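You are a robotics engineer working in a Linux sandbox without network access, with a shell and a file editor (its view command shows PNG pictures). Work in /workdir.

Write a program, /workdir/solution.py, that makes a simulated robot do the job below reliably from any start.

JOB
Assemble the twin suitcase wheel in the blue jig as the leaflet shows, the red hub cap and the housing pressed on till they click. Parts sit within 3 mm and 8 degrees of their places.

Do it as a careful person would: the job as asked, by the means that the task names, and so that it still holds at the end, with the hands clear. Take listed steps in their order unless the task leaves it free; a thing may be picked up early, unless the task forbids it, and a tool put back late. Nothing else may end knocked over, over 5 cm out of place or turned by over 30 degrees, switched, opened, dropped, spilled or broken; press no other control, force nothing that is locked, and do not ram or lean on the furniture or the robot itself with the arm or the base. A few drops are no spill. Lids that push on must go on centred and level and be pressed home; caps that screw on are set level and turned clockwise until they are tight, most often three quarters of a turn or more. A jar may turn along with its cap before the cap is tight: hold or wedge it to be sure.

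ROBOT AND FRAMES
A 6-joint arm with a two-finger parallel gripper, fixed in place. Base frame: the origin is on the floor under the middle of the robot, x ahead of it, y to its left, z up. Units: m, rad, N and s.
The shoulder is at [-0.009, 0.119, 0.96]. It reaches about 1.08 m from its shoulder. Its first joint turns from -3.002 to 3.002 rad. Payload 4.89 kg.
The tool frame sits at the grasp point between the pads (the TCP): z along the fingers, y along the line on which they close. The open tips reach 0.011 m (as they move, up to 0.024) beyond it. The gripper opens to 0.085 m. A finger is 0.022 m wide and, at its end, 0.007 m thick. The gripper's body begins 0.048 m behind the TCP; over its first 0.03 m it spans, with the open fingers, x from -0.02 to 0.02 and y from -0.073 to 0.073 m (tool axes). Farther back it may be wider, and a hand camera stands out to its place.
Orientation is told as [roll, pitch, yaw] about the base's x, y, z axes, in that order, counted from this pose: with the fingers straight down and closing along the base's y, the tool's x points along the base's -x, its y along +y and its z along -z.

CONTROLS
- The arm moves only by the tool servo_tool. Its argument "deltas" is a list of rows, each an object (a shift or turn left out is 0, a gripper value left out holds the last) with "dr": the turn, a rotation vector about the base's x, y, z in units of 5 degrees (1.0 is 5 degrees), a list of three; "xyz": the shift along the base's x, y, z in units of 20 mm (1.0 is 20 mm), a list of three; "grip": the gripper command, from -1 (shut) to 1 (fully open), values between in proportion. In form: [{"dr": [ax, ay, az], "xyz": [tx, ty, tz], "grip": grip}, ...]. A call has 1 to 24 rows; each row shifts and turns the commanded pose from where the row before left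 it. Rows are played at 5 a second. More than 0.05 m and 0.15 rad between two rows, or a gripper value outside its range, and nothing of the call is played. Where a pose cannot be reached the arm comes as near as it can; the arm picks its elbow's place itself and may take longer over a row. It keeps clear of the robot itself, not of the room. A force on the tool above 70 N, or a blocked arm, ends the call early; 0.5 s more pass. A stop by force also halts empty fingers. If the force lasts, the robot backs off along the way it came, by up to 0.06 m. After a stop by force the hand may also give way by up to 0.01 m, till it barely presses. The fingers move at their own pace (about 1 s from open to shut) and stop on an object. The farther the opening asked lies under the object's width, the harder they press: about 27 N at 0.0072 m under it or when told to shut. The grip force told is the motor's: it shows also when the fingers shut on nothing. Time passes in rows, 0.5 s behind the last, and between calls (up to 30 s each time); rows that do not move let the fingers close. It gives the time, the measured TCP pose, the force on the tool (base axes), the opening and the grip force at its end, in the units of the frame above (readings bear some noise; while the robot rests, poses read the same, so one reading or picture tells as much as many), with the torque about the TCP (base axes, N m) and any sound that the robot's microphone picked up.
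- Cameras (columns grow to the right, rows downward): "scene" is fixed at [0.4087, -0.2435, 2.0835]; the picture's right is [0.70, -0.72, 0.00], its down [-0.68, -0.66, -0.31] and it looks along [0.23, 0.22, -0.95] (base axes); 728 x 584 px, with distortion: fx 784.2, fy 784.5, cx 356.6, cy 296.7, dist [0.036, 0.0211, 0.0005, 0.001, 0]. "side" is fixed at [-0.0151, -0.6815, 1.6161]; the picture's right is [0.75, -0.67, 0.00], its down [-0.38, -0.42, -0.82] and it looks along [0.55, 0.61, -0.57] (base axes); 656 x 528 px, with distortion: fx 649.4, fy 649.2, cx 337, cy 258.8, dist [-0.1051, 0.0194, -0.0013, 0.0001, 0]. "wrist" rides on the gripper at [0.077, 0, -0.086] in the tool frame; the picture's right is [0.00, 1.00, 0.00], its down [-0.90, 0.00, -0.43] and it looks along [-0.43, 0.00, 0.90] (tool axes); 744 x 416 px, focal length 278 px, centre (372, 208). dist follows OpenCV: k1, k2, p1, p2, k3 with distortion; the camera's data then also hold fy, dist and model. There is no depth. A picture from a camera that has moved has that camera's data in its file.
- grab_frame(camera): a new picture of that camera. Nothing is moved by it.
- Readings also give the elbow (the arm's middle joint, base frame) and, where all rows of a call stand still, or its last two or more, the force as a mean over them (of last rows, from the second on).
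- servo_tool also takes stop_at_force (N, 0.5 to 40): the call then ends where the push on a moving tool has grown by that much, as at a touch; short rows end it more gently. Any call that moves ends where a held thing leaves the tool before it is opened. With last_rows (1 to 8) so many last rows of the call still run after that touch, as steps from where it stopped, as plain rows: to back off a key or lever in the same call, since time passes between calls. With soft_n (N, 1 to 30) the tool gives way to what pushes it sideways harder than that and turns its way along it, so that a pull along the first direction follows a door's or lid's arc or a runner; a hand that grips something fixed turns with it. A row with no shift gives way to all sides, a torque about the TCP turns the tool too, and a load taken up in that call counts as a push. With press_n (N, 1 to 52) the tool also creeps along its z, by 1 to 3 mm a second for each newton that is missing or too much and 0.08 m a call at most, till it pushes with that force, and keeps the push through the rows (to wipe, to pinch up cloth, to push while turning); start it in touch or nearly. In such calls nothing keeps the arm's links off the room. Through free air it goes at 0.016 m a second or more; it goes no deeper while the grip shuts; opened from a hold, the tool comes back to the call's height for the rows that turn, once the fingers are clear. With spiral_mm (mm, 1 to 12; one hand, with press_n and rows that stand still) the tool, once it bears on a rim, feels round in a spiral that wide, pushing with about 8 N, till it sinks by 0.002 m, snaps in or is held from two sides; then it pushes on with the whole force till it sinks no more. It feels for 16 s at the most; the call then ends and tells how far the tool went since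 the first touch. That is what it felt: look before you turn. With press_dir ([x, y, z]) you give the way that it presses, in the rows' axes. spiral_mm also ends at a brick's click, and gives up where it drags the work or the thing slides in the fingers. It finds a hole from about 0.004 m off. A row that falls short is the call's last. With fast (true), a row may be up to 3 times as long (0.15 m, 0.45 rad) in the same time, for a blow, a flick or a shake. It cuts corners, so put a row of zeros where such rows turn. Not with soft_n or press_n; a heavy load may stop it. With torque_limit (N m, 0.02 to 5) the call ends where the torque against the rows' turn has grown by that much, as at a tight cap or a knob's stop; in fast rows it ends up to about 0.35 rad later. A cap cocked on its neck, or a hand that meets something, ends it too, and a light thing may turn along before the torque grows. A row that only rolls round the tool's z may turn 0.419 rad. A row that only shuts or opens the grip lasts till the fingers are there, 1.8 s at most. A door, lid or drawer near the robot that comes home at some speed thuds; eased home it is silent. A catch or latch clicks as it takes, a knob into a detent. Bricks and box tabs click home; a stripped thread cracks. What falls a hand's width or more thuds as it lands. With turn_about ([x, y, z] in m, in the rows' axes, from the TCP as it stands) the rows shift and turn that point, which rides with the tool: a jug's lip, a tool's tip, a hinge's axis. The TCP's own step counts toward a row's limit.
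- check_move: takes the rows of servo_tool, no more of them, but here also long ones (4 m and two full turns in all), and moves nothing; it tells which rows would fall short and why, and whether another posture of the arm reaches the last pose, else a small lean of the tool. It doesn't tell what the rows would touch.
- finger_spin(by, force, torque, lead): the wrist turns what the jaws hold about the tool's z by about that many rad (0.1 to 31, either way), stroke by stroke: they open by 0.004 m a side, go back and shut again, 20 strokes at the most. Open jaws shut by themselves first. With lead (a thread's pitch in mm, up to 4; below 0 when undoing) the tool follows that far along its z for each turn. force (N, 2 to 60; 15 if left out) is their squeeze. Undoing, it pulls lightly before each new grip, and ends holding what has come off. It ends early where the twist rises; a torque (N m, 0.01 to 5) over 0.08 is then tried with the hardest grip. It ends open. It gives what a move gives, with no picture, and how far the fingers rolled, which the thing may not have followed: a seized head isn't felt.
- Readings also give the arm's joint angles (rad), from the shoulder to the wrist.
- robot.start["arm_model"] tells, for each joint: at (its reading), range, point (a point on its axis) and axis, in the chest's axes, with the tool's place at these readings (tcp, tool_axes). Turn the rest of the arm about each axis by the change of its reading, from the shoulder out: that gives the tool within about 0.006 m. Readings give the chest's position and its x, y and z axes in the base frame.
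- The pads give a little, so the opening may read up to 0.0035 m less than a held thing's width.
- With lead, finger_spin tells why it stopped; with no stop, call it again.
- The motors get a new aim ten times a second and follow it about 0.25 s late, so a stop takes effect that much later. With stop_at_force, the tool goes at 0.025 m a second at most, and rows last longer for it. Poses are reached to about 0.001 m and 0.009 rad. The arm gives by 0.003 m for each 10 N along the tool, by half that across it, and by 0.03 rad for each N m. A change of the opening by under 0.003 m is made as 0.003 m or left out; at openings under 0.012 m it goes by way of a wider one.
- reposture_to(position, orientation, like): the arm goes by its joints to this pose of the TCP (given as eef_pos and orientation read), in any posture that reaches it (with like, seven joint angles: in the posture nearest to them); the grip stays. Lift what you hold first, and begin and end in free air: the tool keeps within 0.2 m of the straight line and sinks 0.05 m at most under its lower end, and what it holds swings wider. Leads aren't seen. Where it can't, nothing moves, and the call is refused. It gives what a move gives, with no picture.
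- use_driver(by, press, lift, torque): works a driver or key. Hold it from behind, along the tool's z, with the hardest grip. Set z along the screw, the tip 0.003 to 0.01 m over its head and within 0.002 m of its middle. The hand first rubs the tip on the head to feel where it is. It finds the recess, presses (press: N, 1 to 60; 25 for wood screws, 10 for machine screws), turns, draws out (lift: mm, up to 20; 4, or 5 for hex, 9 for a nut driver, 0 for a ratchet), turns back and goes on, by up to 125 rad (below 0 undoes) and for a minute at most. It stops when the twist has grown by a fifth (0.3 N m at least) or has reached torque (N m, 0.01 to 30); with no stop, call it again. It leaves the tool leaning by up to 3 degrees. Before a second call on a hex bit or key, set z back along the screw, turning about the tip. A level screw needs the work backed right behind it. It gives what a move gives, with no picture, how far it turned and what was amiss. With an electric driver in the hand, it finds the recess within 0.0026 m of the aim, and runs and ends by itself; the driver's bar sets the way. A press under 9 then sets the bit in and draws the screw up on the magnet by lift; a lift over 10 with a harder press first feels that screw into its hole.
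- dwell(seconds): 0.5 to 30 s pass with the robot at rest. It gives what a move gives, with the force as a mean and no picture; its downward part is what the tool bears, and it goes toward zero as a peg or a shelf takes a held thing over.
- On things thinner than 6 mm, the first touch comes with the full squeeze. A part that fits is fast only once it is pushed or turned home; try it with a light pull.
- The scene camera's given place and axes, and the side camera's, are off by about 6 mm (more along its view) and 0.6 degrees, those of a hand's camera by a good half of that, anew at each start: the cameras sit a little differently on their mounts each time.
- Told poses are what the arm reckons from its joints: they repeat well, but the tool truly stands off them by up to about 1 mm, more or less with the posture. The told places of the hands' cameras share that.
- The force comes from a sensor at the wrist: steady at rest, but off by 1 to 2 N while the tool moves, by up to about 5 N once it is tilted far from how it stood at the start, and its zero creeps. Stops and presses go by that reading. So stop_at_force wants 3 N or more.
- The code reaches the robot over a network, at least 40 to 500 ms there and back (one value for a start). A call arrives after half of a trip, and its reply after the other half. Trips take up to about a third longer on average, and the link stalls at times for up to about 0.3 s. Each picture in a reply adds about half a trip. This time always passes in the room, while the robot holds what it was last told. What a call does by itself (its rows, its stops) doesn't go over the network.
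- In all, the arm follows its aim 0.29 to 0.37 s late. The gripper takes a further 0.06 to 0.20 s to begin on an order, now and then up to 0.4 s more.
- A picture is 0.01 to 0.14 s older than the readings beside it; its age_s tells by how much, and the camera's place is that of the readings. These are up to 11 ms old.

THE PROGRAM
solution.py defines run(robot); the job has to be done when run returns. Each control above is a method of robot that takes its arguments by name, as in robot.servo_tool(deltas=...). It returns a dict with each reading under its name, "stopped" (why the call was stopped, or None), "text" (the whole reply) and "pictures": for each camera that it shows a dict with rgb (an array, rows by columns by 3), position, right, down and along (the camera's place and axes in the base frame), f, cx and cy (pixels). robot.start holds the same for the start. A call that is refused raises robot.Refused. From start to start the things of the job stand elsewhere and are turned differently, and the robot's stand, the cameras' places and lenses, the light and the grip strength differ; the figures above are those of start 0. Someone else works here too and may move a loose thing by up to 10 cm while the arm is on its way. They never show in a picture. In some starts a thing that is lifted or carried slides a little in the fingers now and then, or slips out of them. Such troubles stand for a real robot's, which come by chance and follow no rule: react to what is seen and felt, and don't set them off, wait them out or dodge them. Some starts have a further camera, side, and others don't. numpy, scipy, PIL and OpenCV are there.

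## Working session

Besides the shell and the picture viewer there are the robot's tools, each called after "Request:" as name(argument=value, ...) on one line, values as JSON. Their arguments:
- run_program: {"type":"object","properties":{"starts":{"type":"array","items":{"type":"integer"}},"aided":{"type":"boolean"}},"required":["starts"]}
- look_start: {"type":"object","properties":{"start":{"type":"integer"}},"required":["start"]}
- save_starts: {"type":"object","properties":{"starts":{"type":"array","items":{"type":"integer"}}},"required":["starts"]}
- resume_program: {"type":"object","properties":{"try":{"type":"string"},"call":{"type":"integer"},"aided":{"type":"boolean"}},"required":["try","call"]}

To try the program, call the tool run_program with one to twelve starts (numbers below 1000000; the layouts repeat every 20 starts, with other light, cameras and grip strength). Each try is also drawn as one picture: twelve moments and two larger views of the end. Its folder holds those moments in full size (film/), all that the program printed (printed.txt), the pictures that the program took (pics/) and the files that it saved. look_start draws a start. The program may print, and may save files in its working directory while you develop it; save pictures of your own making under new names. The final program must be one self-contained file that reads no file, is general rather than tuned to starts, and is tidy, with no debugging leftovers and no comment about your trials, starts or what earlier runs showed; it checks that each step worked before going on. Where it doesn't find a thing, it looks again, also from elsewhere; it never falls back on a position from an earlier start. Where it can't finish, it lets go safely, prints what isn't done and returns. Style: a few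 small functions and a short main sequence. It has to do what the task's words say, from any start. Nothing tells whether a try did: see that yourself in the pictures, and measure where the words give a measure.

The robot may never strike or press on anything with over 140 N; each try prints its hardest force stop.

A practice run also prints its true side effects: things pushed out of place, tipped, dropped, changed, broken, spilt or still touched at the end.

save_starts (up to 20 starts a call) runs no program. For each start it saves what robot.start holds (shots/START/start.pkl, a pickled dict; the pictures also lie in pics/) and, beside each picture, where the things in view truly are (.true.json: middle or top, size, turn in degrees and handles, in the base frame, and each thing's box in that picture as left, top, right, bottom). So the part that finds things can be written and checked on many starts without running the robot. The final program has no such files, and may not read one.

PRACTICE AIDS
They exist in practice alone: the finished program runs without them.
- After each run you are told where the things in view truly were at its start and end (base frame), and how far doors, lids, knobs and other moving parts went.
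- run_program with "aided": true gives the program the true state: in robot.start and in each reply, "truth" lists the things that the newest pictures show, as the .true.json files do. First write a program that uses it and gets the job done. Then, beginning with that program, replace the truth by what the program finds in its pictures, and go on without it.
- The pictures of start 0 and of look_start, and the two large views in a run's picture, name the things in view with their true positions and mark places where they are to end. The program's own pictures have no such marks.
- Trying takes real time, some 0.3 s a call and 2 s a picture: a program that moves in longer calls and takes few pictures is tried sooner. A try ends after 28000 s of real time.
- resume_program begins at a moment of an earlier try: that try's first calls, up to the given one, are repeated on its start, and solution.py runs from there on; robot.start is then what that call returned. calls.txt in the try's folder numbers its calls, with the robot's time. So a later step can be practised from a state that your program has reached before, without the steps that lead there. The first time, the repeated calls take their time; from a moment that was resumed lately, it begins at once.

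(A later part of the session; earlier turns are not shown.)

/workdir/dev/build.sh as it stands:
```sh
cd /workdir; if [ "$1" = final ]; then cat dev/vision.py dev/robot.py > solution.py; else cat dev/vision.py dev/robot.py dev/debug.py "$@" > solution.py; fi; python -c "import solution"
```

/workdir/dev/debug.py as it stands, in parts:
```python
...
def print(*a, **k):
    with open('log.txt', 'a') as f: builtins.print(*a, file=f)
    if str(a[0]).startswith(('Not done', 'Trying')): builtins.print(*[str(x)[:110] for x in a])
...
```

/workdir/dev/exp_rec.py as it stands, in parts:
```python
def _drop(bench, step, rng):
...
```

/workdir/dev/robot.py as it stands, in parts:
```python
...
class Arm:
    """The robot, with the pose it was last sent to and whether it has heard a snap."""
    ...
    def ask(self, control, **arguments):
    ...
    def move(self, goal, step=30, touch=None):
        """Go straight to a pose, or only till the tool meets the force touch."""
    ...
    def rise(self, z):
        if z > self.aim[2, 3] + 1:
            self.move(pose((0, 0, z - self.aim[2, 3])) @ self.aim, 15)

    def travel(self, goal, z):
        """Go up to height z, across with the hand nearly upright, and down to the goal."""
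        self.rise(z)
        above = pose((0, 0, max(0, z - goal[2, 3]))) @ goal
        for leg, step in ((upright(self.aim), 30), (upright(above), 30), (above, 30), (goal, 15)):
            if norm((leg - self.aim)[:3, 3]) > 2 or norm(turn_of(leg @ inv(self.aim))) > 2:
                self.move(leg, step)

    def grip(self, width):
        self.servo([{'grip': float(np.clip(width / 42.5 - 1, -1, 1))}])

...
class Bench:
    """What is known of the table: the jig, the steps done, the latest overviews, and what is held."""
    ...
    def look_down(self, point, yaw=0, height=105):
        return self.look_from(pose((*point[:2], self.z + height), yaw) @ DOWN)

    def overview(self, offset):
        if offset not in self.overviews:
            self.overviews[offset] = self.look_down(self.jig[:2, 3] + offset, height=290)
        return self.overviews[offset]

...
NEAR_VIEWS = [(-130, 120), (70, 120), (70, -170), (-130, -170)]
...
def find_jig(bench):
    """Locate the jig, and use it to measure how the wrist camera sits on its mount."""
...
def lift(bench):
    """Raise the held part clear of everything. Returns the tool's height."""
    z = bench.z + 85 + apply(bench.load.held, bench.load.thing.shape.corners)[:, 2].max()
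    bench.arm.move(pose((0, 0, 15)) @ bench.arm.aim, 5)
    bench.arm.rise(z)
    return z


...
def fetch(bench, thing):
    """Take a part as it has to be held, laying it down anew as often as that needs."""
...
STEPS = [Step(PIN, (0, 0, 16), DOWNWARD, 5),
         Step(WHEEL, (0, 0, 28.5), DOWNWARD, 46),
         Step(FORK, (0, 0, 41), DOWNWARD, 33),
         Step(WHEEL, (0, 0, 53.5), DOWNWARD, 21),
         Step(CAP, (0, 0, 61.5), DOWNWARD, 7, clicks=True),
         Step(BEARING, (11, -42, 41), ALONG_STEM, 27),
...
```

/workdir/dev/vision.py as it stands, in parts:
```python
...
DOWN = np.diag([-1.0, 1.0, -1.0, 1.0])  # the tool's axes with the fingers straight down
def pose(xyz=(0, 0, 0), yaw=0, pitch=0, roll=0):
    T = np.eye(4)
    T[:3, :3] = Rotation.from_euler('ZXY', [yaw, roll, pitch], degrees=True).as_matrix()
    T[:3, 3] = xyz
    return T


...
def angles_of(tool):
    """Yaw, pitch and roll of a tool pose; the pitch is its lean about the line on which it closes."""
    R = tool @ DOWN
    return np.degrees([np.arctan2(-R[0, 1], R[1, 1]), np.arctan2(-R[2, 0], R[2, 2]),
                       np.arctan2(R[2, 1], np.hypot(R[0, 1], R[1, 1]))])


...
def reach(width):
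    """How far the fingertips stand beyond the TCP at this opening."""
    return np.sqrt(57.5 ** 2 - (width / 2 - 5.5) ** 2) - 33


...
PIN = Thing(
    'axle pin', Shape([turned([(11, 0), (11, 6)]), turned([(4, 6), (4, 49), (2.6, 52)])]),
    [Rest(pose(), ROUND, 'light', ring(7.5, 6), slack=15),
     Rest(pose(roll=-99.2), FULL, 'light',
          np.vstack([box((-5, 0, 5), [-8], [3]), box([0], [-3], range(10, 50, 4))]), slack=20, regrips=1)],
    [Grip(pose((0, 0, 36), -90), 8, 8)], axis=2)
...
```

View /workdir/view/a.png

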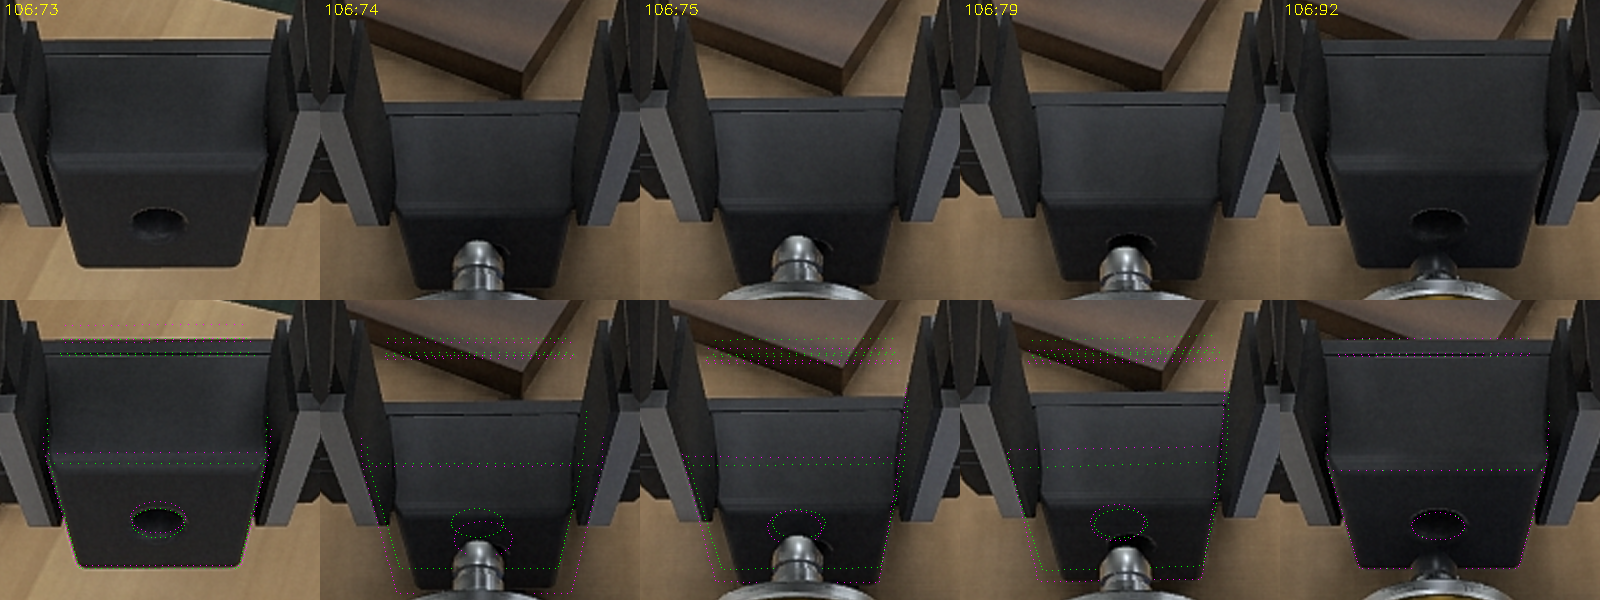

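```bash
cd /workdir && cat > dev/t_slides.py <<'EOF'
import sys, glob, re
sys.path.insert(0,'/workdir/dev')
for run in sorted(glob.glob('/workdir/runs/0*')):
    try: lines=[l for l in open(run+'/log.txt') if l.startswith('FIT in_hand')]
    except: continue
    for a,b in zip(lines[::2],lines[1::2]):
        qa,qb=(float(re.search(r'q=([\d.]+)',l)[1]) for l in (a,b))
        if qb>qa+0.1 or qa<0.45: print(run[-12:],re.sub(r' +',' ',b[12:].strip())[:150],'| firm',qa, re.sub(r' +',' ',a[a.find('err'):].strip()) if 'err' in a else '')
EOF
python dev/t_slides.py | cut -c1-220 | tail -60; cat runs/014_start100/../../shots/*/pics/000_wrist.true.json 2>/dev/null | head -30
```

```text
/011_start43 v13 axle pin q=0.76 c=[494.6 50.7 853.2] ypr=[90. 0. -1.5] moved=[ 0.7 0.1 -1.1][ 0. -1.5 0. ] err=[-0.4 0.7 2.2] true yaw/tilt=99.0/0 | firm 0.62 err=[0.2 0.8 1.1] true yaw/tilt=99.0/0
/011_start44 v34 hub cap q=0.84 c=[831.5 36.7 835.9] ypr=[ 90. 0. -28.2] moved=[ 7.9 0. -3.3][ -0. -28.2 -0. ] err=[-2.5 -0.3 4.9] true yaw/tilt=44.0/0 | firm 0.7 err=[ 1.2 -0.3 1. ] true yaw/tilt=44.0/0
/011_start44 v44 housing q=0.68 c=[ 717.3 -263.5 847. ] ypr=[-15.9 -0.1 -2.1] moved=[ 0.5 0.3 -0.7][-0.1 -2.1 -0.1] err=[ 0.3 -0.5 2. ] true yaw/tilt=-16.0/90 | firm 0.56 err=[ 0.1 -1. 1.3] true yaw/tilt=-16.0/90
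/011_start45 v18 wheel q=0.82 c=[564.7 297.2 832.4] ypr=[89.9 0. 0.3] moved=[-0.2 -0.1 0.9][0. 0.3 0.1] err=[ 0.7 -0.8 1.4] true yaw/tilt=-19.0/0 | firm 0.7 err=[ 0.3 -0.8 2.2] true yaw/tilt=-19.0/0
/011_start45 v44 housing q=0.71 c=[555.2 98.2 848. ] ypr=[28.3 0.1 -2.4] moved=[ 1.5 0.1 -1.7][ 0.1 -2.4 0.2] err=[0.2 0.2 2. ] true yaw/tilt=28.0/90 | firm 0.59 err=[ 0.7 -1.1 0.3] true yaw/tilt=28.0/90
/012_start41 v40 hub cap q=0.96 c=[623.4 6.8 833. ] ypr=[105. 0. -0.8] moved=[ 1.4 0.4 -1.6][ 0. -0.8 0. ] err=[-0.6 -0.2 3. ] true yaw/tilt=117.0/0 | firm 0.84 err=[ 0.4 -0. 1.4] true yaw/tilt=117.0/0
/012_start43 v24 fork q=0.66 c=[728.1 33.3 821.3] ypr=[-0.1 -0.3 -3.2] moved=[ 0.3 0.1 -0.5][-0. -3.3 -0.4] err=[ 0.1 0.3 -0.7] true yaw/tilt=0.0/88 | firm 0.53 err=[ 0.1 0.7 -0.6] true yaw/tilt=0.0/88
/012_start43 v34 hub cap q=0.90 c=[720.9 60.6 821.7] ypr=[-0.2 -0.1 -0.5] moved=[ 1.1 0.3 -0.7][-0. -0.4 0. ] err=[0.9 0.6 1.7] true yaw/tilt=-60.0/0 | firm 0.77 err=[0.8 0.1 1. ] true yaw/tilt=-60.0/0
/012_start43 v39 thrust bearing q=0.87 c=[731.2 -14.9 777.4] ypr=[-0.6 0.1 -0.1] moved=[ 0.1 -0. 5. ][ 0. -0.1 0.3] err=[ 1.2 -0.9 0.4] true yaw/tilt=0.0/91 | firm 0.25 err=[ 1.8 -1. 5.4] true yaw/tilt=0.0/91
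014_start100 v13 axle pin q=0.89 moved=[ 1.3 -0. -0.4][ 0. -1.1 0. ] c=[732.3 333.6 851.3] ypr=[75. 0. -1.] err=[-0.7 0.6 0.3] tilt=0 | firm 0.74 err=[-0.5 0.6 -0.1] tilt=0
014_start100 v40 wheel q=0.83 moved=[0.9 0.4 2.1][-0. -0.2 0. ] c=[929.7 148.6 829.1] ypr=[45. -0. -0.] err=[-0.3 0.6 0.1] tilt=0 | firm 0.59 err=[-1.3 1.4 2. ] tilt=0
014_start100 v66 housing q=0.72 moved=[ 0.9 -0.4 -0.4][-0.1 -2.3 0.1] c=[781. -24.4 781.6] ypr=[-0. -0. -2.] err=[-0. 0.6 0.6] tilt=90 | firm 0.6 err=[-0.1 0.3 0.1] tilt=90
014_start101 v43 hub cap q=1.00 moved=[ 1.1 0.6 -1.8][-0. -1.2 0. ] c=[623.2 6.8 833.4] ypr=[90. -0. -1.] err=[-0.8 0.8 2.4] tilt=0 | firm 0.8 err=[0.3 0.8 0.6] tilt=0
014_start101 v54 housing q=0.83 moved=[ 1.3 -0.3 -0.9][ 0. -2.2 0.1] c=[730. -74.1 782.1] ypr=[-0. 0. -2.] err=[-0. 0.9 2.1] tilt=90 | firm 0.71 err=[-0. -0. 1.2] tilt=90
016_start104 v14 axle pin q=0.89 moved=[ 0.8 0.2 -0.9][-0.1 -1.1 0. ] c=[611.2 -20.9 853.2] ypr=[90. -0. -1.] | firm 0.76 
016_start104 v50 housing q=0.72 moved=[ 0.5 0.2 -0.5][ 0. -2.5 0. ] c=[ 717.3 -263.8 846.8] ypr=[-16. 0. -2.] | firm 0.57 
016_start105 v44 thrust bearing q=0.65 moved=[ 1.1 -0. -0.9][-0. 1.5 -0.6] c=[682.6 -46.6 842. ] ypr=[10. -0. -1.] | firm 0.49 
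016_start105 v50 housing q=0.66 moved=[ 0.7 -0.2 -0.1][-0.1 -3.9 -0.3] c=[554.9 98. 845.2] ypr=[29. -0. -3.] | firm 0.46 
016_start106 v39 fork q=0.78 moved=[ 0.9 0.3 -1.1][-0.1 -3.5 -0. ] c=[678. 34.1 821. ] ypr=[ 0. 0. -4.] | firm 0.63 
016_start106 v74 housing q=0.23 moved=[ 9. -0.4 -6.9][-0. 5.5 -0. ] c=[680. -15.1 788.7] ypr=[-0. -0. 6.] | firm 0.23 
016_start106 v75 housing q=0.30 moved=[3. 1.1 0. ][0.1 7.6 0.6] c=[681.6 -20.4 781.6] ypr=[-1. -0. 7.] | firm 0.2 
016_start106 v76 housing q=0.30 moved=[2. 0.7 1.3][0. 9.7 0.7] c=[681.9 -22.8 780.5] ypr=[-1. -0. 9.] | firm 0.22 
016_start106 v77 housing q=0.31 moved=[1.3 0.1 1.3][0.1 9.2 0.2] c=[681.5 -24.1 780.7] ypr=[-0. -0. 9.] | firm 0.25 
016_start106 v78 housing q=0.29 moved=[0.8 0. 1.8][0.1 8.8 0.1] c=[681.8 -23.3 780. ] ypr=[-0. -0. 9.] | firm 0.24 
016_start106 v79 housing q=0.28 moved=[0.4 0.5 1.7][ 0.1 10.5 0.5] c=[682.2 -24.7 779.8] ypr=[-1. -0. 10.] | firm 0.25 
016_start106 v91 housing q=0.80 moved=[ 1.2 -0.2 -0.4][-0.1 -2.1 0.2] c=[679.5 -20. 846. ] ypr=[-0. -0. -2.] | firm 0.67 
016_start107 v14 axle pin q=0.81 moved=[-1. 0.1 1.4][-0.1 0. -0. ] c=[794.9 32.3 850.7] ypr=[90. -0. 0.] | firm 0.69 
016_start107 v15 axle pin q=0.79 moved=[ 3. -0.6 -4. ][-0. -1.3 0. ] c=[669.2 113.7 798.2] ypr=[ 0. -0. -1.] | firm 0.6 
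016_start107 v20 axle pin q=0.78 moved=[ 1.4 -0.3 -1.9][-0.1 0.7 -0. ] c=[669. 112. 795.5] ypr=[-0. 0. 0.] | firm 0.5 
016_start107 v67 housing q=0.78 moved=[ 0.3 -0.5 -0.9][ 0. -2.5 -0.1] c=[ 538.3 -115.8 847.1] ypr=[ 3. 0. -3.] | firm 0.57 
016_start108 v39 hub cap q=0.96 moved=[ 1.4 0.3 -2.1][-0. -0.2 0. ] c=[671. -38.7 822.8] ypr=[ 0. -0. -0.] | firm 0.84 
016_start108 v51 housing q=0.87 moved=[ 0.3 0.1 -0.1][-0.1 -3.3 0.5] c=[ 682. -125.7 781.4] ypr=[-0. -0. -3.] | firm 0.73 
016_start109 v39 hub cap q=0.94 moved=[ 1.4 0.5 -2.2][-0. 0.1 0. ] c=[671.4 61.2 824.5] ypr=[ 0. -0. 0.] | firm 0.79 
016_start109 v51 housing q=0.82 moved=[ 0.8 0.2 -0.6][-0. -2. -0.1] c=[681.8 -25.1 783.3] ypr=[ 0. -0. -2.] | firm 0.69 
{"time_s": 0.0, "things": [{"name": "axle pin", "centre": [0.734, 0.332, 0.766], "size": [0.022, 0.022, 0.052], "yaw": 91.0, "tilt": 0, "foot_top_z": [0.74, 0.792], "box": [364, 326, 376, 355]}, {"name": "suitcase wheel", "centre": [0.894, 0.175, 0.746], "size": [0.049, 0.049, 0.013], "yaw": 126.0, "tilt": 0, "foot_top_z": [0.74, 0.753], "box": [285, 376, 309, 395]}, {"name": "suitcase wheel", "centre": [0.609, 0.143, 0.746], "size": [0.049, 0.049, 0.013], "yaw": 150.0, "tilt": 0, "foot_top_z": [0.74, 0.753], "box": [263, 268, 274, 291]}, {"name": "wheel fork", "centre": [0.826, -0.178, 0.768], "size": [0.037, 0.032, 0.074], "yaw": 0.0, "tilt": 90, "foot_top_z": [0.752, 0.784], "box": [103, 365, 128, 373]}, {"name": "thrust bearing", "centre": [0.745, -0.173, 0.763], "size": [0.033, 0.033, 0.01], "yaw": 0.0, "tilt": 90, "foot_top_z": [0.746, 0.779], "box": [88, 334, 110, 354]}, {"name": "hub cap", "centre": [0.895, -0.121, 0.746], "size": [0.022, 0.022, 0.011], "yaw": 17.0, "tilt": 0, "foot_top_z": [0.74, 0.751]}, {"name": "wheel housing", "centre": [0.68, -0.039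, 0.76], "size": [0.058, 0.04, 0.032], "yaw": -3.0, "tilt": 90, "foot_top_z": [0.74, 0.78], "box": [138, 296, 178, 338]}, {"name": "roll of webbing", "centre": [0.64, 0.505, 0.75], "size": [0.052, 0.052, 0.02], "yaw": -90.0, "tilt": 0, "foot_top_z": [0.74, 0.76], "box": [452, 279, 472, 311]}]}{"time_s": 0.0, "things": [{"name": "axle pin", "centre": [0.596, 0.167, 0.766], "size": [0.022, 0.022, 0.052], "yaw": 38.0, "tilt": 0, "foot_top_z": [0.74, 0.792], "box": [419, 103, 435, 119]}, {"name": "suitcase wheel", "centre": [0.719, 0.128, 0.746], "size": [0.049, 0.049, 0.013], "yaw": 6.0, "tilt": 0, "foot_top_z": [0.74, 0.753], "box": [383, 173, 412, 202]}, {"name": "suitcase wheel", "centre": [0.569, 0.089, 0.746], "size": [0.049, 0.049, 0.013], "yaw": 79.0, "tilt": 0, "foot_top_z": [0.74, 0.753], "box": [358, 74, 393, 111]}, {"name": "wheel fork", "centre": [0.797, -0.203, 0.768], "size": [0.037, 0.032, 0.074], "yaw": 7.0, "tilt": 90, "foot_top_z": [0.752, 0.784], "box": [187, 221, 229, 245]}, {"name": "thrust bearing", "centre": [0.715, -0.209, 0.763], "size": [0.033, 0.033, 0.01], "yaw": 7.0, "tilt": 90, "foot_top_z": [0.746, 0.779], "box": [184, 179, 203, 200]}, {"name": "hub cap", "centre": [0.625, 0.007, 0.746], "size": [0.022, 0.022, 0.011], "yaw": 117.0, "tilt": 0, "foot_top_z": [0.74, 0.751], "box": [315, 123, 330, 138]}, {"name": "wheel housing", "centre": [0.598, -0.073, 0.76], "size": [0.058, 0.04, 0.032], "yaw": -20.0, "tilt": 90, "foot_top_z": [0.74, 0.78], "box": [246, 89, 282, 133]}]}{"time_s": 0.0, "things": [{"name": "axle pin", "centre": [0.732, 0.082, 0.766], "size": [0.022, 0.022, 0.052], "yaw": 47.0, "tilt": 0, "foot_top_z": [0.74, 0.792], "box": [654, 318, 691, 348]}, {"name": "suitcase wheel", "centre": [0.871, -0.04, 0.746], "size": [0.049, 0.049, 0.013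], "yaw": 157.0, "tilt": 0, "foot_top_z": [0.74, 0.753]}, {"name": "suitcase wheel", "centre": [0.824, 0.075, 0.746], "size": [0.049, 0.049, 0.013], "yaw": 79.0, "tilt": 0, "foot_top_z": [0.74, 0.753]}, {"name": "wheel fork", "centre": [0.865, -0.277, 0.768], "size": [0.037, 0.032, 0.074], "yaw": -13.0, "tilt": 90, "foot_top_z": [0.752, 0.784], "box": [439, 373, 479, 392]}, {"name": "thrust bearing", "centre": [0.787, -0.253, 0.763], "size": [0.033, 0.033, 0.01], "yaw": -13.0, "tilt": 90, "foot_top_z": [0.746, 0.779], "box": [468, 342, 483, 363]}, {"name": "hub cap", "centre": [0.694, -0.146, 0.746], "size": [0.022, 0.022, 0.011], "yaw": -121.0, "tilt": 0, "foot_top_z": [0.74, 0.751], "box": [538, 301, 549, 313]}, {"name": "wheel housing", "centre": [0.661, -0.232, 0.76], "size": [0.058, 0.04, 0.032], "yaw": 20.0, "tilt": 90, "foot_top_z": [0.74, 0.78]}]}{"time_s": 0.0, "things": [{"name": "axle pin", "centre": [0.841, 0.014, 0.766], "size": [0.022, 0.022, 0.052], "yaw": 133.0, "tilt": 0, "foot_top_z": [0.74, 0.792], "box": [282, 298, 297, 326]}, {"name": "suitcase wheel", "centre": [0.616, -0.137, 0.746], "size": [0.049, 0.049, 0.013], "yaw": 173.0, "tilt": 0, "foot_top_z": [0.74, 0.753], "box": [150, 176, 189, 209]}, {"name": "suitcase wheel", "centre": [0.616, 0.071, 0.746], "size": [0.049, 0.049, 0.013], "yaw": 37.0, "tilt": 0, "foot_top_z": [0.74, 0.753], "box": [292, 175, 326, 208]}, {"name": "wheel fork", "centre": [0.818, -0.22, 0.768], "size": [0.037, 0.032, 0.074], "yaw": -21.0, "tilt": 90, "foot_top_z": [0.752, 0.784], "box": [127, 295, 176, 315]}, {"name": "thrust bearing", "centre": [0.744, -0.187, 0.763], "size": [0.033, 0.033, 0.01], "yaw": -21.0, "tilt": 90, "foot_top_z": [0.746, 0.779], "box": [148, 258, 167, 279]}, {"name": "hub cap", "centre": [0.559,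 -0.27, 0.746], "size": [0.022, 0.022, 0.011], "yaw": -126.0, "tilt": 0, "foot_top_z": [0.74, 0.751], "box": [52, 147, 75, 164]}, {"name": "wheel housing", "centre": [0.527, -0.103, 0.76], "size": [0.058, 0.04, 0.032], "yaw": -1.0, "tilt": 90, "foot_top_z": [0.74, 0.78], "box": [136, 108, 191, 159]}, {"name": "roll of webbing", "centre": [0.59, 0.455, 0.75], "size": [0.052, 0.052, 0.02], "yaw": -90.0, "tilt": 0, "foot_top_z": [0.74, 0.76], "box": [550, 155, 598, 195]}, {"name": "packet of rings", "centre": [0.715, 0.45, 0.75], "size": [0.08, 0.046, 0.02], "yaw": 4.0, "tilt": 0, "foot_top_z": [0.74, 0.76], "box": [525, 223, 570, 272]}]}{"time_s": 0.0, "things": [{"name": "axle pin", "centre": [0.829, 0.112, 0.766], "size": [0.022, 0.022, 0.052], "yaw": -100.0, "tilt": 0, "foot_top_z": [0.74, 0.792], "box": [548, 256, 573, 280]}, {"name": "suitcase wheel", "centre": [0.863, -0.094, 0.746], "size": [0.049, 0.049, 0.013], "yaw": -8.0, "tilt": 0, "foot_top_z": [0.74, 0.753], "box": [432, 264, 456, 288]}, {"name": "suitcase wheel", "centre": [0.83, 0.233, 0.746], "size": [0.049, 0.049, 0.013], "yaw": 72.0, "tilt": 0, "foot_top_z": [0.74, 0.753], "box": [603, 251, 634, 275]}, {"name": "wheel fork", "centre": [0.887, -0.214, 0.768], "size": [0.037, 0.032, 0.074], "yaw": -2.0, "tilt": 90, "foot_top_z": [0.752, 0.784], "box": [365, 284, 405, 303]}, {"name": "thrust bearing", "centre": [0.806, -0.205, 0.763], "size": [0.033, 0.033, 0.01], "yaw": -2.0, "tilt": 90, "foot_top_z": [0.746, 0.779], "box": [387, 247, 394, 267]}, {"name": "hub cap", "centre": [0.748, 0.297, 0.746], "size": [0.022, 0.022, 0.011], "yaw": -150.0, "tilt": 0, "foot_top_z": [0.74, 0.751], "box": [662, 219, 681, 232]}, {"name": "wheel housing", "centre": [0.704, -0.098, 0.76], "size": [0.058, 0.04, 0.032], "yaw":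 -28.0, "tilt": 90, "foot_top_z": [0.74, 0.78], "box": [436, 183, 474, 224]}, {"name": "fork rest", "centre": [0.846, -0.207, 0.751], "size": [0.1, 0.15, 0.022], "yaw": -92.0, "tilt": 0, "foot_top_z": [0.74, 0.762], "box": [361, 233, 419, 301]}]}{"time_s": 0.0, "things": [{"name": "axle pin", "centre": [0.823, 0.184, 0.766], "size": [0.022, 0.022, 0.052], "yaw": -114.0, "tilt": 0, "foot_top_z": [0.74, 0.792], "box": [529, 267, 551, 291]}, {"name": "suitcase wheel", "centre": [0.572, 0.118, 0.746], "size": [0.049, 0.049, 0.013], "yaw": 102.0, "tilt": 0, "foot_top_z": [0.74, 0.753], "box": [517, 130, 552, 163]}, {"name": "suitcase wheel", "centre": [0.795, 0.016, 0.746], "size": [0.049, 0.049, 0.013], "yaw": 138.0, "tilt": 0, "foot_top_z": [0.74, 0.753], "box": [440, 250, 467, 274]}, {"name": "wheel fork", "centre": [0.764, -0.122, 0.768], "size": [0.037, 0.032, 0.074], "yaw": -2.0, "tilt": 90, "foot_top_z": [0.752, 0.784], "box": [361, 246, 403, 266]}, {"name": "thrust bearing", "centre": [0.683, -0.114, 0.763], "size": [0.033, 0.033, 0.01], "yaw": -2.0, "tilt": 90, "foot_top_z": [0.746, 0.779], "box": [384, 204, 391, 225]}, {"name": "hub cap", "centre": [0.61, 0.033, 0.746], "size": [0.022, 0.022, 0.011], "yaw": 30.0, "tilt": 0, "foot_top_z": [0.74, 0.751], "box": [469, 162, 484, 177]}, {"name": "wheel housing", "centre": [0.542, 0.009, 0.76], "size": [0.058, 0.04, 0.032], "yaw": -5.0, "tilt": 90, "foot_top_z": [0.74, 0.78], "box": [453, 106, 490, 150]}, {"name": "fork rest", "centre": [0.723, -0.116, 0.751], "size": [0.1, 0.15, 0.022], "yaw": -92.0, "tilt": 0, "foot_top_z": [0.74, 0.762], "box": [357, 189, 418, 266]}]}{"time_s": 0.0, "things": [{"name": "axle pin", "centre": [0.553, 0.347, 0.766], "size": [0.022, 0.022, 0.052], "yaw": 32.0, "tilt": 0, "foot_top_z": [0.74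, 0.792], "box": [420, 116, 442, 136]}, {"name": "suitcase wheel", "centre": [0.595, 0.003, 0.746], "size": [0.049, 0.049, 0.013], "yaw": 84.0, "tilt": 0, "foot_top_z": [0.74, 0.753], "box": [131, 140, 178, 180]}, {"name": "suitcase wheel", "centre": [0.715, 0.326, 0.746], "size": [0.049, 0.049, 0.013], "yaw": 26.0, "tilt": 0, "foot_top_z": [0.74, 0.753], "box": [389, 225, 424, 257]}, {"name": "wheel fork", "centre": [0.699, -0.136, 0.768], "size": [0.037, 0.032, 0.074], "yaw": -5.0, "tilt": 90, "foot_top_z": [0.752, 0.784], "box": [37, 227, 98, 253]}, {"name": "thrust bearing", "centre": [0.618, -0.124, 0.763], "size": [0.033, 0.033, 0.01], "yaw": -5.0, "tilt": 90, "foot_top_z": [0.746, 0.779], "box": [31, 168, 68, 196]}, {"name": "hub cap", "centre": [0.489, -0.179, 0.746], "size": [0.022, 0.022, 0.011], "yaw": -154.0, "tilt": 0, "foot_top_z": [0.74, 0.751]}, {"name": "wheel housing", "centre": [0.482, -0.009, 0.76], "size": [0.058, 0.04, 0.032], "yaw": 10.0, "tilt": 90, "foot_top_z": [0.74, 0.78], "box": [45, 24, 134, 91]}, {"name": "roll of webbing", "centre": [0.54, 0.555, 0.75], "size": [0.052, 0.052, 0.02], "yaw": -90.0, "tilt": 0, "foot_top_z": [0.74, 0.76], "box": [582, 89, 645, 140]}, {"name": "packet of rings", "centre": [0.665, 0.55, 0.75], "size": [0.08, 0.046, 0.02], "yaw": 4.0, "tilt": 0, "foot_top_z": [0.74, 0.76], "box": [547, 180, 605, 241]}, {"name": "leaflet", "centre": [0.918, 0.093, 0.873], "size": [0.42, 0.193, 0.265], "yaw": -103.0, "tilt": 0, "foot_top_z": [0.74, 1.005], "box": [91, 273, 397, 416]}]}{"time_s": 0.0, "things": [{"name": "axle pin", "centre": [0.549, -0.165, 0< truncated 4838 characters > "tilt": 0, "foot_top_z": [0.74, 0.753], "box": [268, 40, 314, 90]}, {"name": "wheel fork", "centre": [0.739, -0.12, 0.768], "size": [0.037, 0.032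, 0.074], "yaw": 2.0, "tilt": 90, "foot_top_z": [0.752, 0.784], "box": [185, 240, 238, 267]}, {"name": "thrust bearing", "centre": [0.657, -0.118, 0.763], "size": [0.033, 0.033, 0.01], "yaw": 2.0, "tilt": 90, "foot_top_z": [0.746, 0.779], "box": [188, 189, 211, 214]}, {"name": "hub cap", "centre": [0.676, 0.327, 0.746], "size": [0.022, 0.022, 0.011], "yaw": -63.0, "tilt": 0, "foot_top_z": [0.74, 0.751], "box": [513, 202, 532, 219]}, {"name": "wheel housing", "centre": [0.529, -0.098, 0.76], "size": [0.058, 0.04, 0.032], "yaw": -26.0, "tilt": 90, "foot_top_z": [0.74, 0.78], "box": [159, 66, 214, 123]}, {"name": "fork rest", "centre": [0.697, -0.116, 0.751], "size": [0.1, 0.15, 0.022], "yaw": -88.0, "tilt": 0, "foot_top_z": [0.74, 0.762], "box": [160, 171, 257, 266]}, {"name": "leaflet", "centre": [0.922, 0.093, 0.873], "size": [0.42, 0.193, 0.265], "yaw": -87.0, "tilt": 0, "foot_top_z": [0.74, 1.005], "box": [229, 287, 510, 416]}]}{"time_s": 0.0, "things": [{"name": "axle pin", "centre": [0.676, 0.233, 0.766], "size": [0.022, 0.022, 0.052], "yaw": -70.0, "tilt": 0, "foot_top_z": [0.74, 0.792], "box": [328, 238, 343, 265]}, {"name": "suitcase wheel", "centre": [0.535, 0.214, 0.746], "size": [0.049, 0.049, 0.013], "yaw": 10.0, "tilt": 0, "foot_top_z": [0.74, 0.753], "box": [296, 138, 334, 176]}, {"name": "suitcase wheel", "centre": [0.494, 0.066, 0.746], "size": [0.049, 0.049, 0.013], "yaw": 2.0, "tilt": 0, "foot_top_z": [0.74, 0.753], "box": [175, 105, 219, 146]}, {"name": "wheel fork", "centre": [0.773, -0.013, 0.768], "size": [0.037, 0.032, 0.074], "yaw": 21.0, "tilt": 90, "foot_top_z": [0.752, 0.784], "box": [167, 291, 191, 313]}, {"name": "thrust bearing", "centre": [0.695, -0.037, 0.763], "size": [0.033, 0.033, 0.01], "yaw": 21.0, "tilt": 90, "foot_top_z": [0.746, 0.779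], "box": [145, 251, 171, 274]}, {"name": "hub cap", "centre": [0.596, 0.328, 0.746], "size": [0.022, 0.022, 0.011], "yaw": 175.0, "tilt": 0, "foot_top_z": [0.74, 0.751], "box": [390, 191, 406, 207]}, {"name": "wheel housing", "centre": [0.531, -0.03, 0.76], "size": [0.058, 0.04, 0.032], "yaw": -36.0, "tilt": 90, "foot_top_z": [0.74, 0.78], "box": [91, 128, 151, 179]}, {"name": "roll of webbing", "centre": [0.54, 0.555, 0.75], "size": [0.052, 0.052, 0.02], "yaw": -90.0, "tilt": 0, "foot_top_z": [0.74, 0.76], "box": [544, 140, 596, 184]}, {"name": "packet of rings", "centre": [0.665, 0.55, 0.75], "size": [0.08, 0.046, 0.02], "yaw": 4.0, "tilt": 0, "foot_top_z": [0.74, 0.76], "box": [519, 215, 566, 267]}]}{"time_s": 0.0, "things": [{"name": "axle pin", "centre": [0.569, 0.015, 0.766], "size": [0.022, 0.022, 0.052], "yaw": 17.0, "tilt": 0, "foot_top_z": [0.74, 0.792], "box": [611, 192, 653, 217]}, {"name": "suitcase wheel", "centre": [0.883, 0.072, 0.746], "size": [0.049, 0.049, 0.013], "yaw": 0.0, "tilt": 0, "foot_top_z": [0.74, 0.753], "box": [584, 339, 603, 346]}, {"name": "suitcase wheel", "centre": [0.636, 0.228, 0.746], "size": [0.049, 0.049, 0.013], "yaw": 5.0, "tilt": 0, "foot_top_z": [0.74, 0.753], "box": [723, 225, 744, 255]}, {"name": "wheel fork", "centre": [0.832, -0.087, 0.768], "size": [0.037, 0.032, 0.074], "yaw": -6.0, "tilt": 90, "foot_top_z": [0.752, 0.784]}, {"name": "thrust bearing", "centre": [0.752, -0.073, 0.763], "size": [0.033, 0.033, 0.01], "yaw": -6.0, "tilt": 90, "foot_top_z": [0.746, 0.779]}, {"name": "hub cap", "centre": [0.905, -0.065, 0.746], "size": [0.022, 0.022, 0.011], "yaw": 28.0, "tilt": 0, "foot_top_z": [0.74, 0.751]}, {"name": "wheel housing", "centre": [0.633, -0.036, 0.76], "size": [0.058, 0.04, 0.032], "yaw": -17.0, "tilt": 90, "foot_top_z":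 [0.74, 0.78], "box": [551, 218, 605, 265]}]}{"time_s": 0.0, "things": [{"name": "axle pin", "centre": [0.495, 0.05, 0.766], "size": [0.022, 0.022, 0.052], "yaw": 99.0, "tilt": 0, "foot_top_z": [0.74, 0.792], "box": [227, 151, 255, 172]}, {"name": "suitcase wheel", "centre": [0.599, 0.246, 0.746], "size": [0.049, 0.049, 0.013], "yaw": 8.0, "tilt": 0, "foot_top_z": [0.74, 0.753], "box": [369, 210, 402, 241]}, {"name": "suitcase wheel", "centre": [0.8, 0.266, 0.746], "size": [0.049, 0.049, 0.013], "yaw": -143.0, "tilt": 0, "foot_top_z": [0.74, 0.753], "box": [380, 309, 408, 333]}, {"name": "wheel fork", "centre": [0.799, -0.132, 0.768], "size": [0.037, 0.032, 0.074], "yaw": 14.0, "tilt": 90, "foot_top_z": [0.752, 0.784], "box": [152, 317, 191, 341]}, {"name": "thrust bearing", "centre": [0.719, -0.148, 0.763], "size": [0.033, 0.033, 0.01], "yaw": 14.0, "tilt": 90, "foot_top_z": [0.746, 0.779], "box": [137, 282, 161, 304]}, {"name": "hub cap", "centre": [0.819, 0.0, 0.746], "size": [0.022, 0.022, 0.011], "yaw": 30.0, "tilt": 0, "foot_top_z": [0.74, 0.751]}, {"name": "wheel housing", "centre": [0.573, -0.009, 0.76], "size": [0.058, 0.04, 0.032], "yaw": 12.0, "tilt": 90, "foot_top_z": [0.74, 0.78], "box": [183, 193, 232, 240]}, {"name": "roll of webbing", "centre": [0.59, 0.505, 0.75], "size": [0.052, 0.052, 0.02], "yaw": -90.0, "tilt": 0, "foot_top_z": [0.74, 0.76], "box": [535, 203, 581, 241]}]}{"time_s": 0.0, "things": [{"name": "axle pin", "centre": [0.612, -0.022, 0.766], "size": [0.022, 0.022, 0.052], "yaw": -154.0, "tilt": 0, "foot_top_z": [0.74, 0.792], "box": [386, 107, 402, 123]}, {"name": "suitcase wheel", "centre": [0.83, -0.046, 0.746], "size": [0.049, 0.049, 0.013], "yaw": -28.0, "tilt": 0, "foot_top_z": [0.74, 0.753], "box": [362, 231, 391, 257]}, {"name": "suitcase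 wheel", "centre": [0.771, 0.193, 0.746], "size": [0.049, 0.049, 0.013], "yaw": -134.0, "tilt": 0, "foot_top_z": [0.74, 0.753], "box": [503, 200, 535, 229]}, {"name": "wheel fork", "centre": [0.774, -0.174, 0.768], "size": [0.037, 0.032, 0.074], "yaw": 0.0, "tilt": 90, "foot_top_z": [0.752, 0.784], "box": [274, 210, 321, 233]}, {"name": "thrust bearing", "centre": [0.692, -0.169, 0.763], "size": [0.033, 0.033, 0.01], "yaw": 0.0, "tilt": 90, "foot_top_z": [0.746, 0.779], "box": [289, 161, 302, 184]}, {"name": "hub cap", "centre": [0.835, 0.036, 0.746], "size": [0.022, 0.022, 0.011], "yaw": 44.0, "tilt": 0, "foot_top_z": [0.74, 0.751], "box": [416, 240, 429, 253]}, {"name": "wheel housing", "centre": [0.717, -0.264, 0.76], "size": [0.058, 0.04, 0.032], "yaw": -16.0, "tilt": 90, "foot_top_z": [0.74, 0.78], "box": [219, 163, 252, 207]}, {"name": "fork rest", "centre": [0.732, -0.169, 0.751], "size": [0.1, 0.15, 0.022], "yaw": -90.0, "tilt": 0, "foot_top_z": [0.74, 0.762], "box": [261, 146, 335, 235]}]}{"time_s": 0.0, "things": [{"name": "axle pin", "centre": [0.691, 0.291, 0.766], "size": [0.022, 0.022, 0.052], "yaw": -128.0, "tilt": 0, "foot_top_z": [0.74, 0.792], "box": [404, 209, 418, 234]}, {"name": "suitcase wheel", "centre": [0.565, 0.298, 0.746], "size": [0.049, 0.049, 0.013], "yaw": -19.0, "tilt": 0, "foot_top_z": [0.74, 0.753], "box": [403, 116, 440, 154]}, {"name": "suitcase wheel", "centre": [0.837, 0.225, 0.746], "size": [0.049, 0.049, 0.013], "yaw": 158.0, "tilt": 0, "foot_top_z": [0.74, 0.753], "box": [356, 277, 384, 302]}, {"name": "wheel fork", "centre": [0.765, -0.037, 0.768], "size": [0.037, 0.032, 0.074], "yaw": 11.0, "tilt": 90, "foot_top_z": [0.752, 0.784], "box": [184, 250, 229, 277]}, {"name": "thrust bearing", "centre": [0.684, -0.047, 0.763], "size":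 [0.033, 0.033, 0.01], "yaw": 11.0, "tilt": 90, "foot_top_z": [0.746, 0.779], "box": [176, 207, 199, 231]}, {"name": "hub cap", "centre": [0.772, 0.052, 0.746], "size": [0.022, 0.022, 0.011], "yaw": 160.0, "tilt": 0, "foot_top_z": [0.74, 0.751]}, {"name": "wheel housing", "centre": [0.556, 0.098, 0.76], "size": [0.058, 0.04, 0.032], "yaw": 28.0, "tilt": 90, "foot_top_z": [0.74, 0.78], "box": [241, 110, 293, 160]}, {"name": "fork rest", "centre": [0.724, -0.04, 0.751], "size": [0.1, 0.15, 0.022], "yaw": -79.0, "tilt": 0, "foot_top_z": [0.74, 0.762], "box": [151, 187, 246, 278]}]}{"time_s": 0.0, "things": [{"name": "axle pin", "centre": [0.684, 0.187, 0.766], "size": [0.022, 0.022, 0.052], "yaw": 143.0, "tilt": 0, "foot_top_z": [0.74, 0.792], "box": [244, 258, 253, 267]}, {"name": "suitcase wheel", "centre": [0.512, 0.13, 0.746], "size": [0.049, 0.049, 0.013], "yaw": -83.0, "tilt": 0, "foot_top_z": [0.74, 0.753], "box": [166, 143, 208, 180]}, {"name": "suitcase wheel", "centre": [0.761, 0.125, 0.746], "size": [0.049, 0.049, 0.013], "yaw": -138.0, "tilt": 0, "foot_top_z": [0.74, 0.753], "box": [208, 289, 222, 306]}, {"name": "wheel fork", "centre": [0.747, -0.188, 0.768], "size": [0.037, 0.032, 0.074], "yaw": -27.0, "tilt": 90, "foot_top_z": [0.752, 0.784], "box": [0, 293, 55, 314]}, {"name": "thrust bearing", "centre": [0.677, -0.146, 0.763], "size": [0.033, 0.033, 0.01], "yaw": -27.0, "tilt": 90, "foot_top_z": [0.746, 0.779], "box": [16, 255, 44, 278]}, {"name": "hub cap", "centre": [0.795, 0.27, 0.746], "size": [0.022, 0.022, 0.011], "yaw": 134.0, "tilt": 0, "foot_top_z": [0.74, 0.751], "box": [302, 310, 316, 323]}, {"name": "wheel housing", "centre": [0.554, -0.099, 0.76], "size": [0.058, 0.04, 0.032], "yaw": 20.0, "tilt": 90, "foot_top_z": [0.74, 0.78], "box": [0, 173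, 57, 221]}, {"name": "roll of webbing", "centre": [0.54, 0.505, 0.75], "size": [0.052, 0.052, 0.02], "yaw": -90.0, "tilt": 0, "foot_top_z": [0.74, 0.76], "box": [440, 164, 484, 205]}, {"name": "packet of rings", "centre": [0.665, 0.5, 0.75], "size": [0.08, 0.046, 0.02], "yaw": 4.0, "tilt": 0, "foot_top_z": [0.74, 0.76], "box": [430, 233, 465, 284]}, {"name": "white card box inner wall", "centre": [0.635, 0.639, 0.741], "handles": [[0.635, 0.622, 0.741]], "moves": "turns", "axis": [-1.0, 0.0, 0.0], "pivot": [0.635, 0.664, 0.741], "now": -0.0, "shut_open": [90.0, 0.0], "box": [510, 187, 571, 286]}, {"name": "white card box left front ear", "centre": [0.518, 0.696, 0.741], "handles": [[0.528, 0.673, 0.741]], "moves": "turns", "axis": [-1.0, 0.0, 0.0], "pivot": [0.517, 0.725, 0.741], "now": -0.0, "shut_open": [90.0, 0.0], "box": [572, 151, 629, 184]}, {"name": "white card box wall top", "centre": [0.635, 0.667, 0.741], "moves": "turns", "axis": [-1.0, 0.0, 0.0], "pivot": [0.635, 0.671, 0.741], "now": -0.0, "shut_open": [90.0, 0.0], "box": [539, 187, 576, 286]}, {"name": "white card box front wall", "centre": [0.635, 0.696, 0.741], "moves": "turns", "axis": [-1.0, 0.0, 0.0], "pivot": [0.635, 0.722, 0.741], "now": -0.0, "shut_open": [90.0, 0.0], "box": [541, 185, 613, 288]}]}{"time_s": 0.0, "things": [{"name": "axle pin", "centre": [0.795, 0.031, 0.766], "size": [0.022, 0.022, 0.052], "yaw": 110.0, "tilt": 0, "foot_top_z": [0.74, 0.792], "box": [564, 289, 595, 319]}, {"name": "suitcase wheel", "centre": [0.751, 0.246, 0.746], "size": [0.049, 0.049, 0.013], "yaw": -58.0, "tilt": 0, "foot_top_z": [0.74, 0.753], "box": [696, 260, 738, 289]}, {"name": "suitcase wheel", "centre": [0.494, 0.107, 0.746], "size": [0.049, 0.049, 0.013], "yaw": -10.0, "tilt": 0, "foot_top_z": [0.74, 0.753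], "box": [688, 79, 744, 124]}, {"name": "wheel fork", "centre": [0.735, -0.089, 0.768], "size": [0.037, 0.032, 0.074], "yaw": -1.0, "tilt": 90, "foot_top_z": [0.752, 0.784], "box": [523, 264, 544, 277]}, {"name": "thrust bearing", "centre": [0.654, -0.082, 0.763], "size": [0.033, 0.033, 0.01], "yaw": -1.0, "tilt": 90, "foot_top_z": [0.746, 0.779], "box": [521, 215, 541, 239]}, {"name": "hub cap", "centre": [0.6, -0.212, 0.746], "size": [0.022, 0.022, 0.011], "yaw": 16.0, "tilt": 0, "foot_top_z": [0.74, 0.751], "box": [430, 178, 447, 195]}, {"name": "wheel housing", "centre": [0.539, -0.117, 0.76], "size": [0.058, 0.04, 0.032], "yaw": 2.0, "tilt": 90, "foot_top_z": [0.74, 0.78], "box": [500, 117, 549, 172]}, {"name": "fork rest", "centre": [0.694, -0.083, 0.751], "size": [0.1, 0.15, 0.022], "yaw": -91.0, "tilt": 0, "foot_top_z": [0.74, 0.762], "box": [475, 197, 569, 286]}]}{"time_s": 0.0, "things": [{"name": "axle pin", "centre": [0.799, -0.059, 0.766], "size": [0.022, 0.022, 0.052], "yaw": 102.0, "tilt": 0, "foot_top_z": [0.74, 0.792], "box": [245, 234, 266, 258]}, {"name": "suitcase wheel", "centre": [0.667, 0.097, 0.746], "size": [0.049, 0.049, 0.013], "yaw": 117.0, "tilt": 0, "foot_top_z": [0.74, 0.753], "box": [331, 148, 365, 182]}, {"name": "suitcase wheel", "centre": [0.714, -0.14, 0.746], "size": [0.049, 0.049, 0.013], "yaw": 142.0, "tilt": 0, "foot_top_z": [0.74, 0.753], "box": [178, 178, 214, 209]}, {"name": "wheel fork", "centre": [0.784, -0.286, 0.768], "size": [0.037, 0.032, 0.074], "yaw": -15.0, "tilt": 90, "foot_top_z": [0.752, 0.784], "box": [81, 230, 136, 250]}, {"name": "thrust bearing", "centre": [0.706, -0.26, 0.763], "size": [0.033, 0.033, 0.01], "yaw": -15.0, "tilt": 90, "foot_top_z": [0.746, 0.779], "box": [95, 181, 119, 205]}, {"name": "hub cap",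 "centre": [0.488, -0.187, 0.746], "size": [0.022, 0.022, 0.011], "yaw": -166.0, "tilt": 0, "foot_top_z": [0.74, 0.751], "box": [97, 10, 123, 33]}, {"name": "wheel housing", "centre": [0.569, -0.107, 0.76], "size": [0.058, 0.04, 0.032], "yaw": 28.0, "tilt": 90, "foot_top_z": [0.74, 0.78], "box": [150, 73, 213, 123]}, {"name": "packet of rings", "centre": [0.665, 0.4, 0.75], "size": [0.08, 0.046, 0.02], "yaw": 4.0, "tilt": 0, "foot_top_z": [0.74, 0.76], "box": [529, 135, 579, 193]}, {"name": "leaflet", "centre": [0.952, -0.001, 0.873], "size": [0.42, 0.193, 0.265], "yaw": -91.0, "tilt": 0, "foot_top_z": [0.74, 1.005], "box": [138, 266, 428, 416]}, {"name": "roll of webbing", "centre": [0.54, 0.405, 0.75], "size": [0.052, 0.052, 0.02], "yaw": -90.0, "tilt": 0, "foot_top_z": [0.74, 0.76], "box": [557, 45, 611, 93]}]}{"time_s": 0.0, "things": [{"name": "axle pin", "centre": [0.541, 0.076, 0.766], "size": [0.022, 0.022, 0.052], "yaw": 102.0, "tilt": 0, "foot_top_z": [0.74, 0.792], "box": [602, 112, 650, 131]}, {"name": "suitcase wheel", "centre": [0.68, 0.184, 0.746], "size": [0.049, 0.049, 0.013], "yaw": -57.0, "tilt": 0, "foot_top_z": [0.74, 0.753], "box": [633, 204, 676, 237]}, {"name": "suitcase wheel", "centre": [0.522, 0.137, 0.746], "size": [0.049, 0.049, 0.013], "yaw": 93.0, "tilt": 0, "foot_top_z": [0.74, 0.753], "box": [645, 83, 698, 127]}, {"name": "wheel fork", "centre": [0.771, -0.173, 0.768], "size": [0.037, 0.032, 0.074], "yaw": -17.0, "tilt": 90, "foot_top_z": [0.752, 0.784], "box": [384, 269, 434, 291]}, {"name": "thrust bearing", "centre": [0.695, -0.144, 0.763], "size": [0.033, 0.033, 0.01], "yaw": -17.0, "tilt": 90, "foot_top_z": [0.746, 0.779], "box": [422, 222, 439, 247]}, {"name": "hub cap", "centre": [0.589, 0.022, 0.746], "size": [0.022, 0.022, 0.011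], "yaw": 105.0, "tilt": 0, "foot_top_z": [0.74, 0.751], "box": [549, 150, 571, 168]}, {"name": "wheel housing", "centre": [0.542, -0.103, 0.76], "size": [0.058, 0.04, 0.032], "yaw": -32.0, "tilt": 90, "foot_top_z": [0.74, 0.78], "box": [446, 94, 501, 148]}, {"name": "fork rest", "centre": [0.733, -0.156, 0.751], "size": [0.1, 0.15, 0.022], "yaw": -107.0, "tilt": 0, "foot_top_z": [0.74, 0.762], "box": [373, 198, 470, 296]}]}
```

```bash
cd /workdir && cat dev/t_meas.py; echo ----; cat dev/exp_drop.py | head -50; echo ----; grep -h "axle pin" runs/013_*/log.txt | grep -v "^FIT\|^  " | cut -c1-160 | head -40
```

```text
"""measure() on the close views of the drop experiment"""
import sys,time; sys.path.insert(0,'dev')
from ov import *
np.set_printoptions(precision=1,suppress=True,linewidth=200)
TN={'wheel fork':FORK,'thrust bearing':BEARING,'wheel housing':HOUSING,'hub cap':CAP}
C={'hub cap': (0, 0, 5.5), 'fork': (8, -26.5, 0), 'housing': (0, -15.5, 0)}
rows={}
for run in sorted(glob.glob('runs/013_*')):
    jig,out=pickle.load(open(run+'/drops.pkl','rb'))
    for nm,t,ov,a,b in out:
        th=TN[nm]; c=np.array(t['centre'])*1000; vs=[load(run,a),load(run,b)]; t0=time.time()
        for v in vs: v.blockers=v.blockers[:2]
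        res=[]
        for rest,trust,f in fits_near(vs,th,jig[2,3],c):
            col=np.mean([v.shows(rest.colour,apply(f.pose,rest.spots)) for v in vs])
            res.append((trust*f.evidence*col**.5,f.quality,col,trust,[r is rest for r in th.rests].index(True),f.pose))
        res.sort(key=lambda r:-r[0]); T=res[0][-1]; up=T[2,:3]
        other=[r for r in res if r[-1][2,:3]@up<0.9][:1]
        print(run[-2:],th.name,t['tilt'],f'{time.time()-t0:.1f}s','ev %.0f q %.2f col %.2f tr %.2f r%d'%res[0][:5],'up',up.round(2).tolist(),'low',(lowest(T,th.shape.corners)-jig[2,3]).round(1),'err',apply(T,C.get(th.name,(0,0,0)))-c,*['| ev %.0f q %.2f col %.2f tr %.2f r%d'%o[:5] for o in other])
        rows.setdefault(nm,[]).append(crop(vs[0],[(th.shape,T)],vs[0].project([c])[0],55,55,2))
w=max(map(len,rows.values()))
cv2.imwrite('view/a.png',np.vstack([np.hstack(r+[0*r[0]]*(w-len(r))) for r in rows.values()]))
----

def run(robot):
    rng = np.random.default_rng(int(abs(robot.start['eef_pos'][0]) * 1e4) + int(robot.start['pictures']['wrist']['rgb'].sum()) % 9973)
    arm = Arm(robot); bench = Bench(arm); find_jig(bench)
    for thing in (FORK, BEARING, HOUSING, CAP):
        try: grasp = locate(bench, thing)
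        except Trouble: continue
        held = pick(bench, thing, grasp)
        if held is None: arm.grip(60); continue
        z = lift(bench, thing, held)
        if z:
            p = arm.aim[:3, 3] + rng.uniform(0.25, 0.8) * (bench.jig[:3, 3] - arm.aim[:3, 3]) * (1, 1, 0)
            yaw = angles_of(arm.aim)[0]
            arm.move(pose(p, yaw, rng.uniform(-25, 25), rng.uniform(-8, 8)) @ DOWN)
            arm.call('servo_tool', deltas=[{'xyz': [0, 0.7, 0], 'grip': 1.0}] * 3); arm.aim = arm.tool
        arm.call('dwell', seconds=2)
    bench.overviews.clear()
    views = [bench.overview(o) for o in NEAR_VIEWS]
    truth = {t['name']: t for v in views for t in v.truth}
    out = []
    for name in ('wheel fork', 'thrust bearing', 'wheel housing', 'hub cap'):
        t = truth.get(name)
        if t and t['centre'][0] < bench.jig[0, 3] / 1000 + 0.17 and t['centre'][2] > 0.7:
            c = np.array(t['centre']) * 1000
            a = bench.look_down(c + (-30, 40, 0)); b = bench.look_down(c)
            out.append((name, t, [v.n for v in views], a.n, b.n))
        print('DROP', name, t and (t['centre'], t['yaw'], t['tilt']))
    pickle.dump((bench.jig, out), open('drops.pkl', 'wb'))
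----
```

```bash
cd /workdir && sed -n '/^def _drop/,/^def run/p' dev/exp_rec.py | sed '$d' > dev/exp_pin.py && cat >> dev/exp_pin.py <<'EOF'
def _true(views, name):
    ts = [t for v in views for t in v.truth or [] if t['name'] == name]
    return ts[-1] if ts else None

def run(robot):
    rng = np.random.default_rng(int(robot.start['pictures']['wrist']['rgb'].sum()) % 99973)
    bench = Bench(Arm(robot)); arm = bench.arm; find_jig(bench); out = []
    fetch(bench, PIN); lift(bench)
    arm.move(pose(arm.aim[:3, 3], angles_of(arm.aim)[0], 25) @ DOWN)
    _drop(bench, STEPS[0], rng)
    for k in range(3):
        arm.grip(85); bench.overviews.clear()
        views = [bench.overview(o) for o in NEAR_VIEWS]
        t = _true(views, 'axle pin')
        if not t or t['centre'][2] < 0.7: break
        c = np.array(t['centre']) * 1000
        close = [bench.look_down(c - (20, 0, 0), yaw) for yaw in (0, -90)] + [bench.look_down(c + (0, -20, 0), 90)]
        out.append((_true(close, 'axle pin') or t, [v.n for v in views], [v.n for v in close]))
        print('PIN', t['centre'], t['yaw'], t['tilt'])
        pickle.dump((bench.jig, out), open('pins.pkl', 'wb'))
        if k == 2: break
        d = np.r_[(bench.jig[:2, 3] + (-100, 0) + rng.uniform(-120, 120, 2) - c[:2]), 0]; d /= norm(d)
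        a = pose((*(c - 38 * d)[:2], bench.z + 4 + reach(0))) @ DOWN
        arm.grip(0); arm.travel(pose((0, 0, 40)) @ a, bench.z + 105); arm.move(a, 5, touch=6)
        arm.move(pose(70 * d) @ arm.aim, 5, touch=6); arm.rise(bench.z + 105); arm.ask('dwell', seconds=2)
    arm.rise(bench.z + 150)
EOF
sh dev/build.sh dev/exp_pin.py
```

```text
(no output)
```

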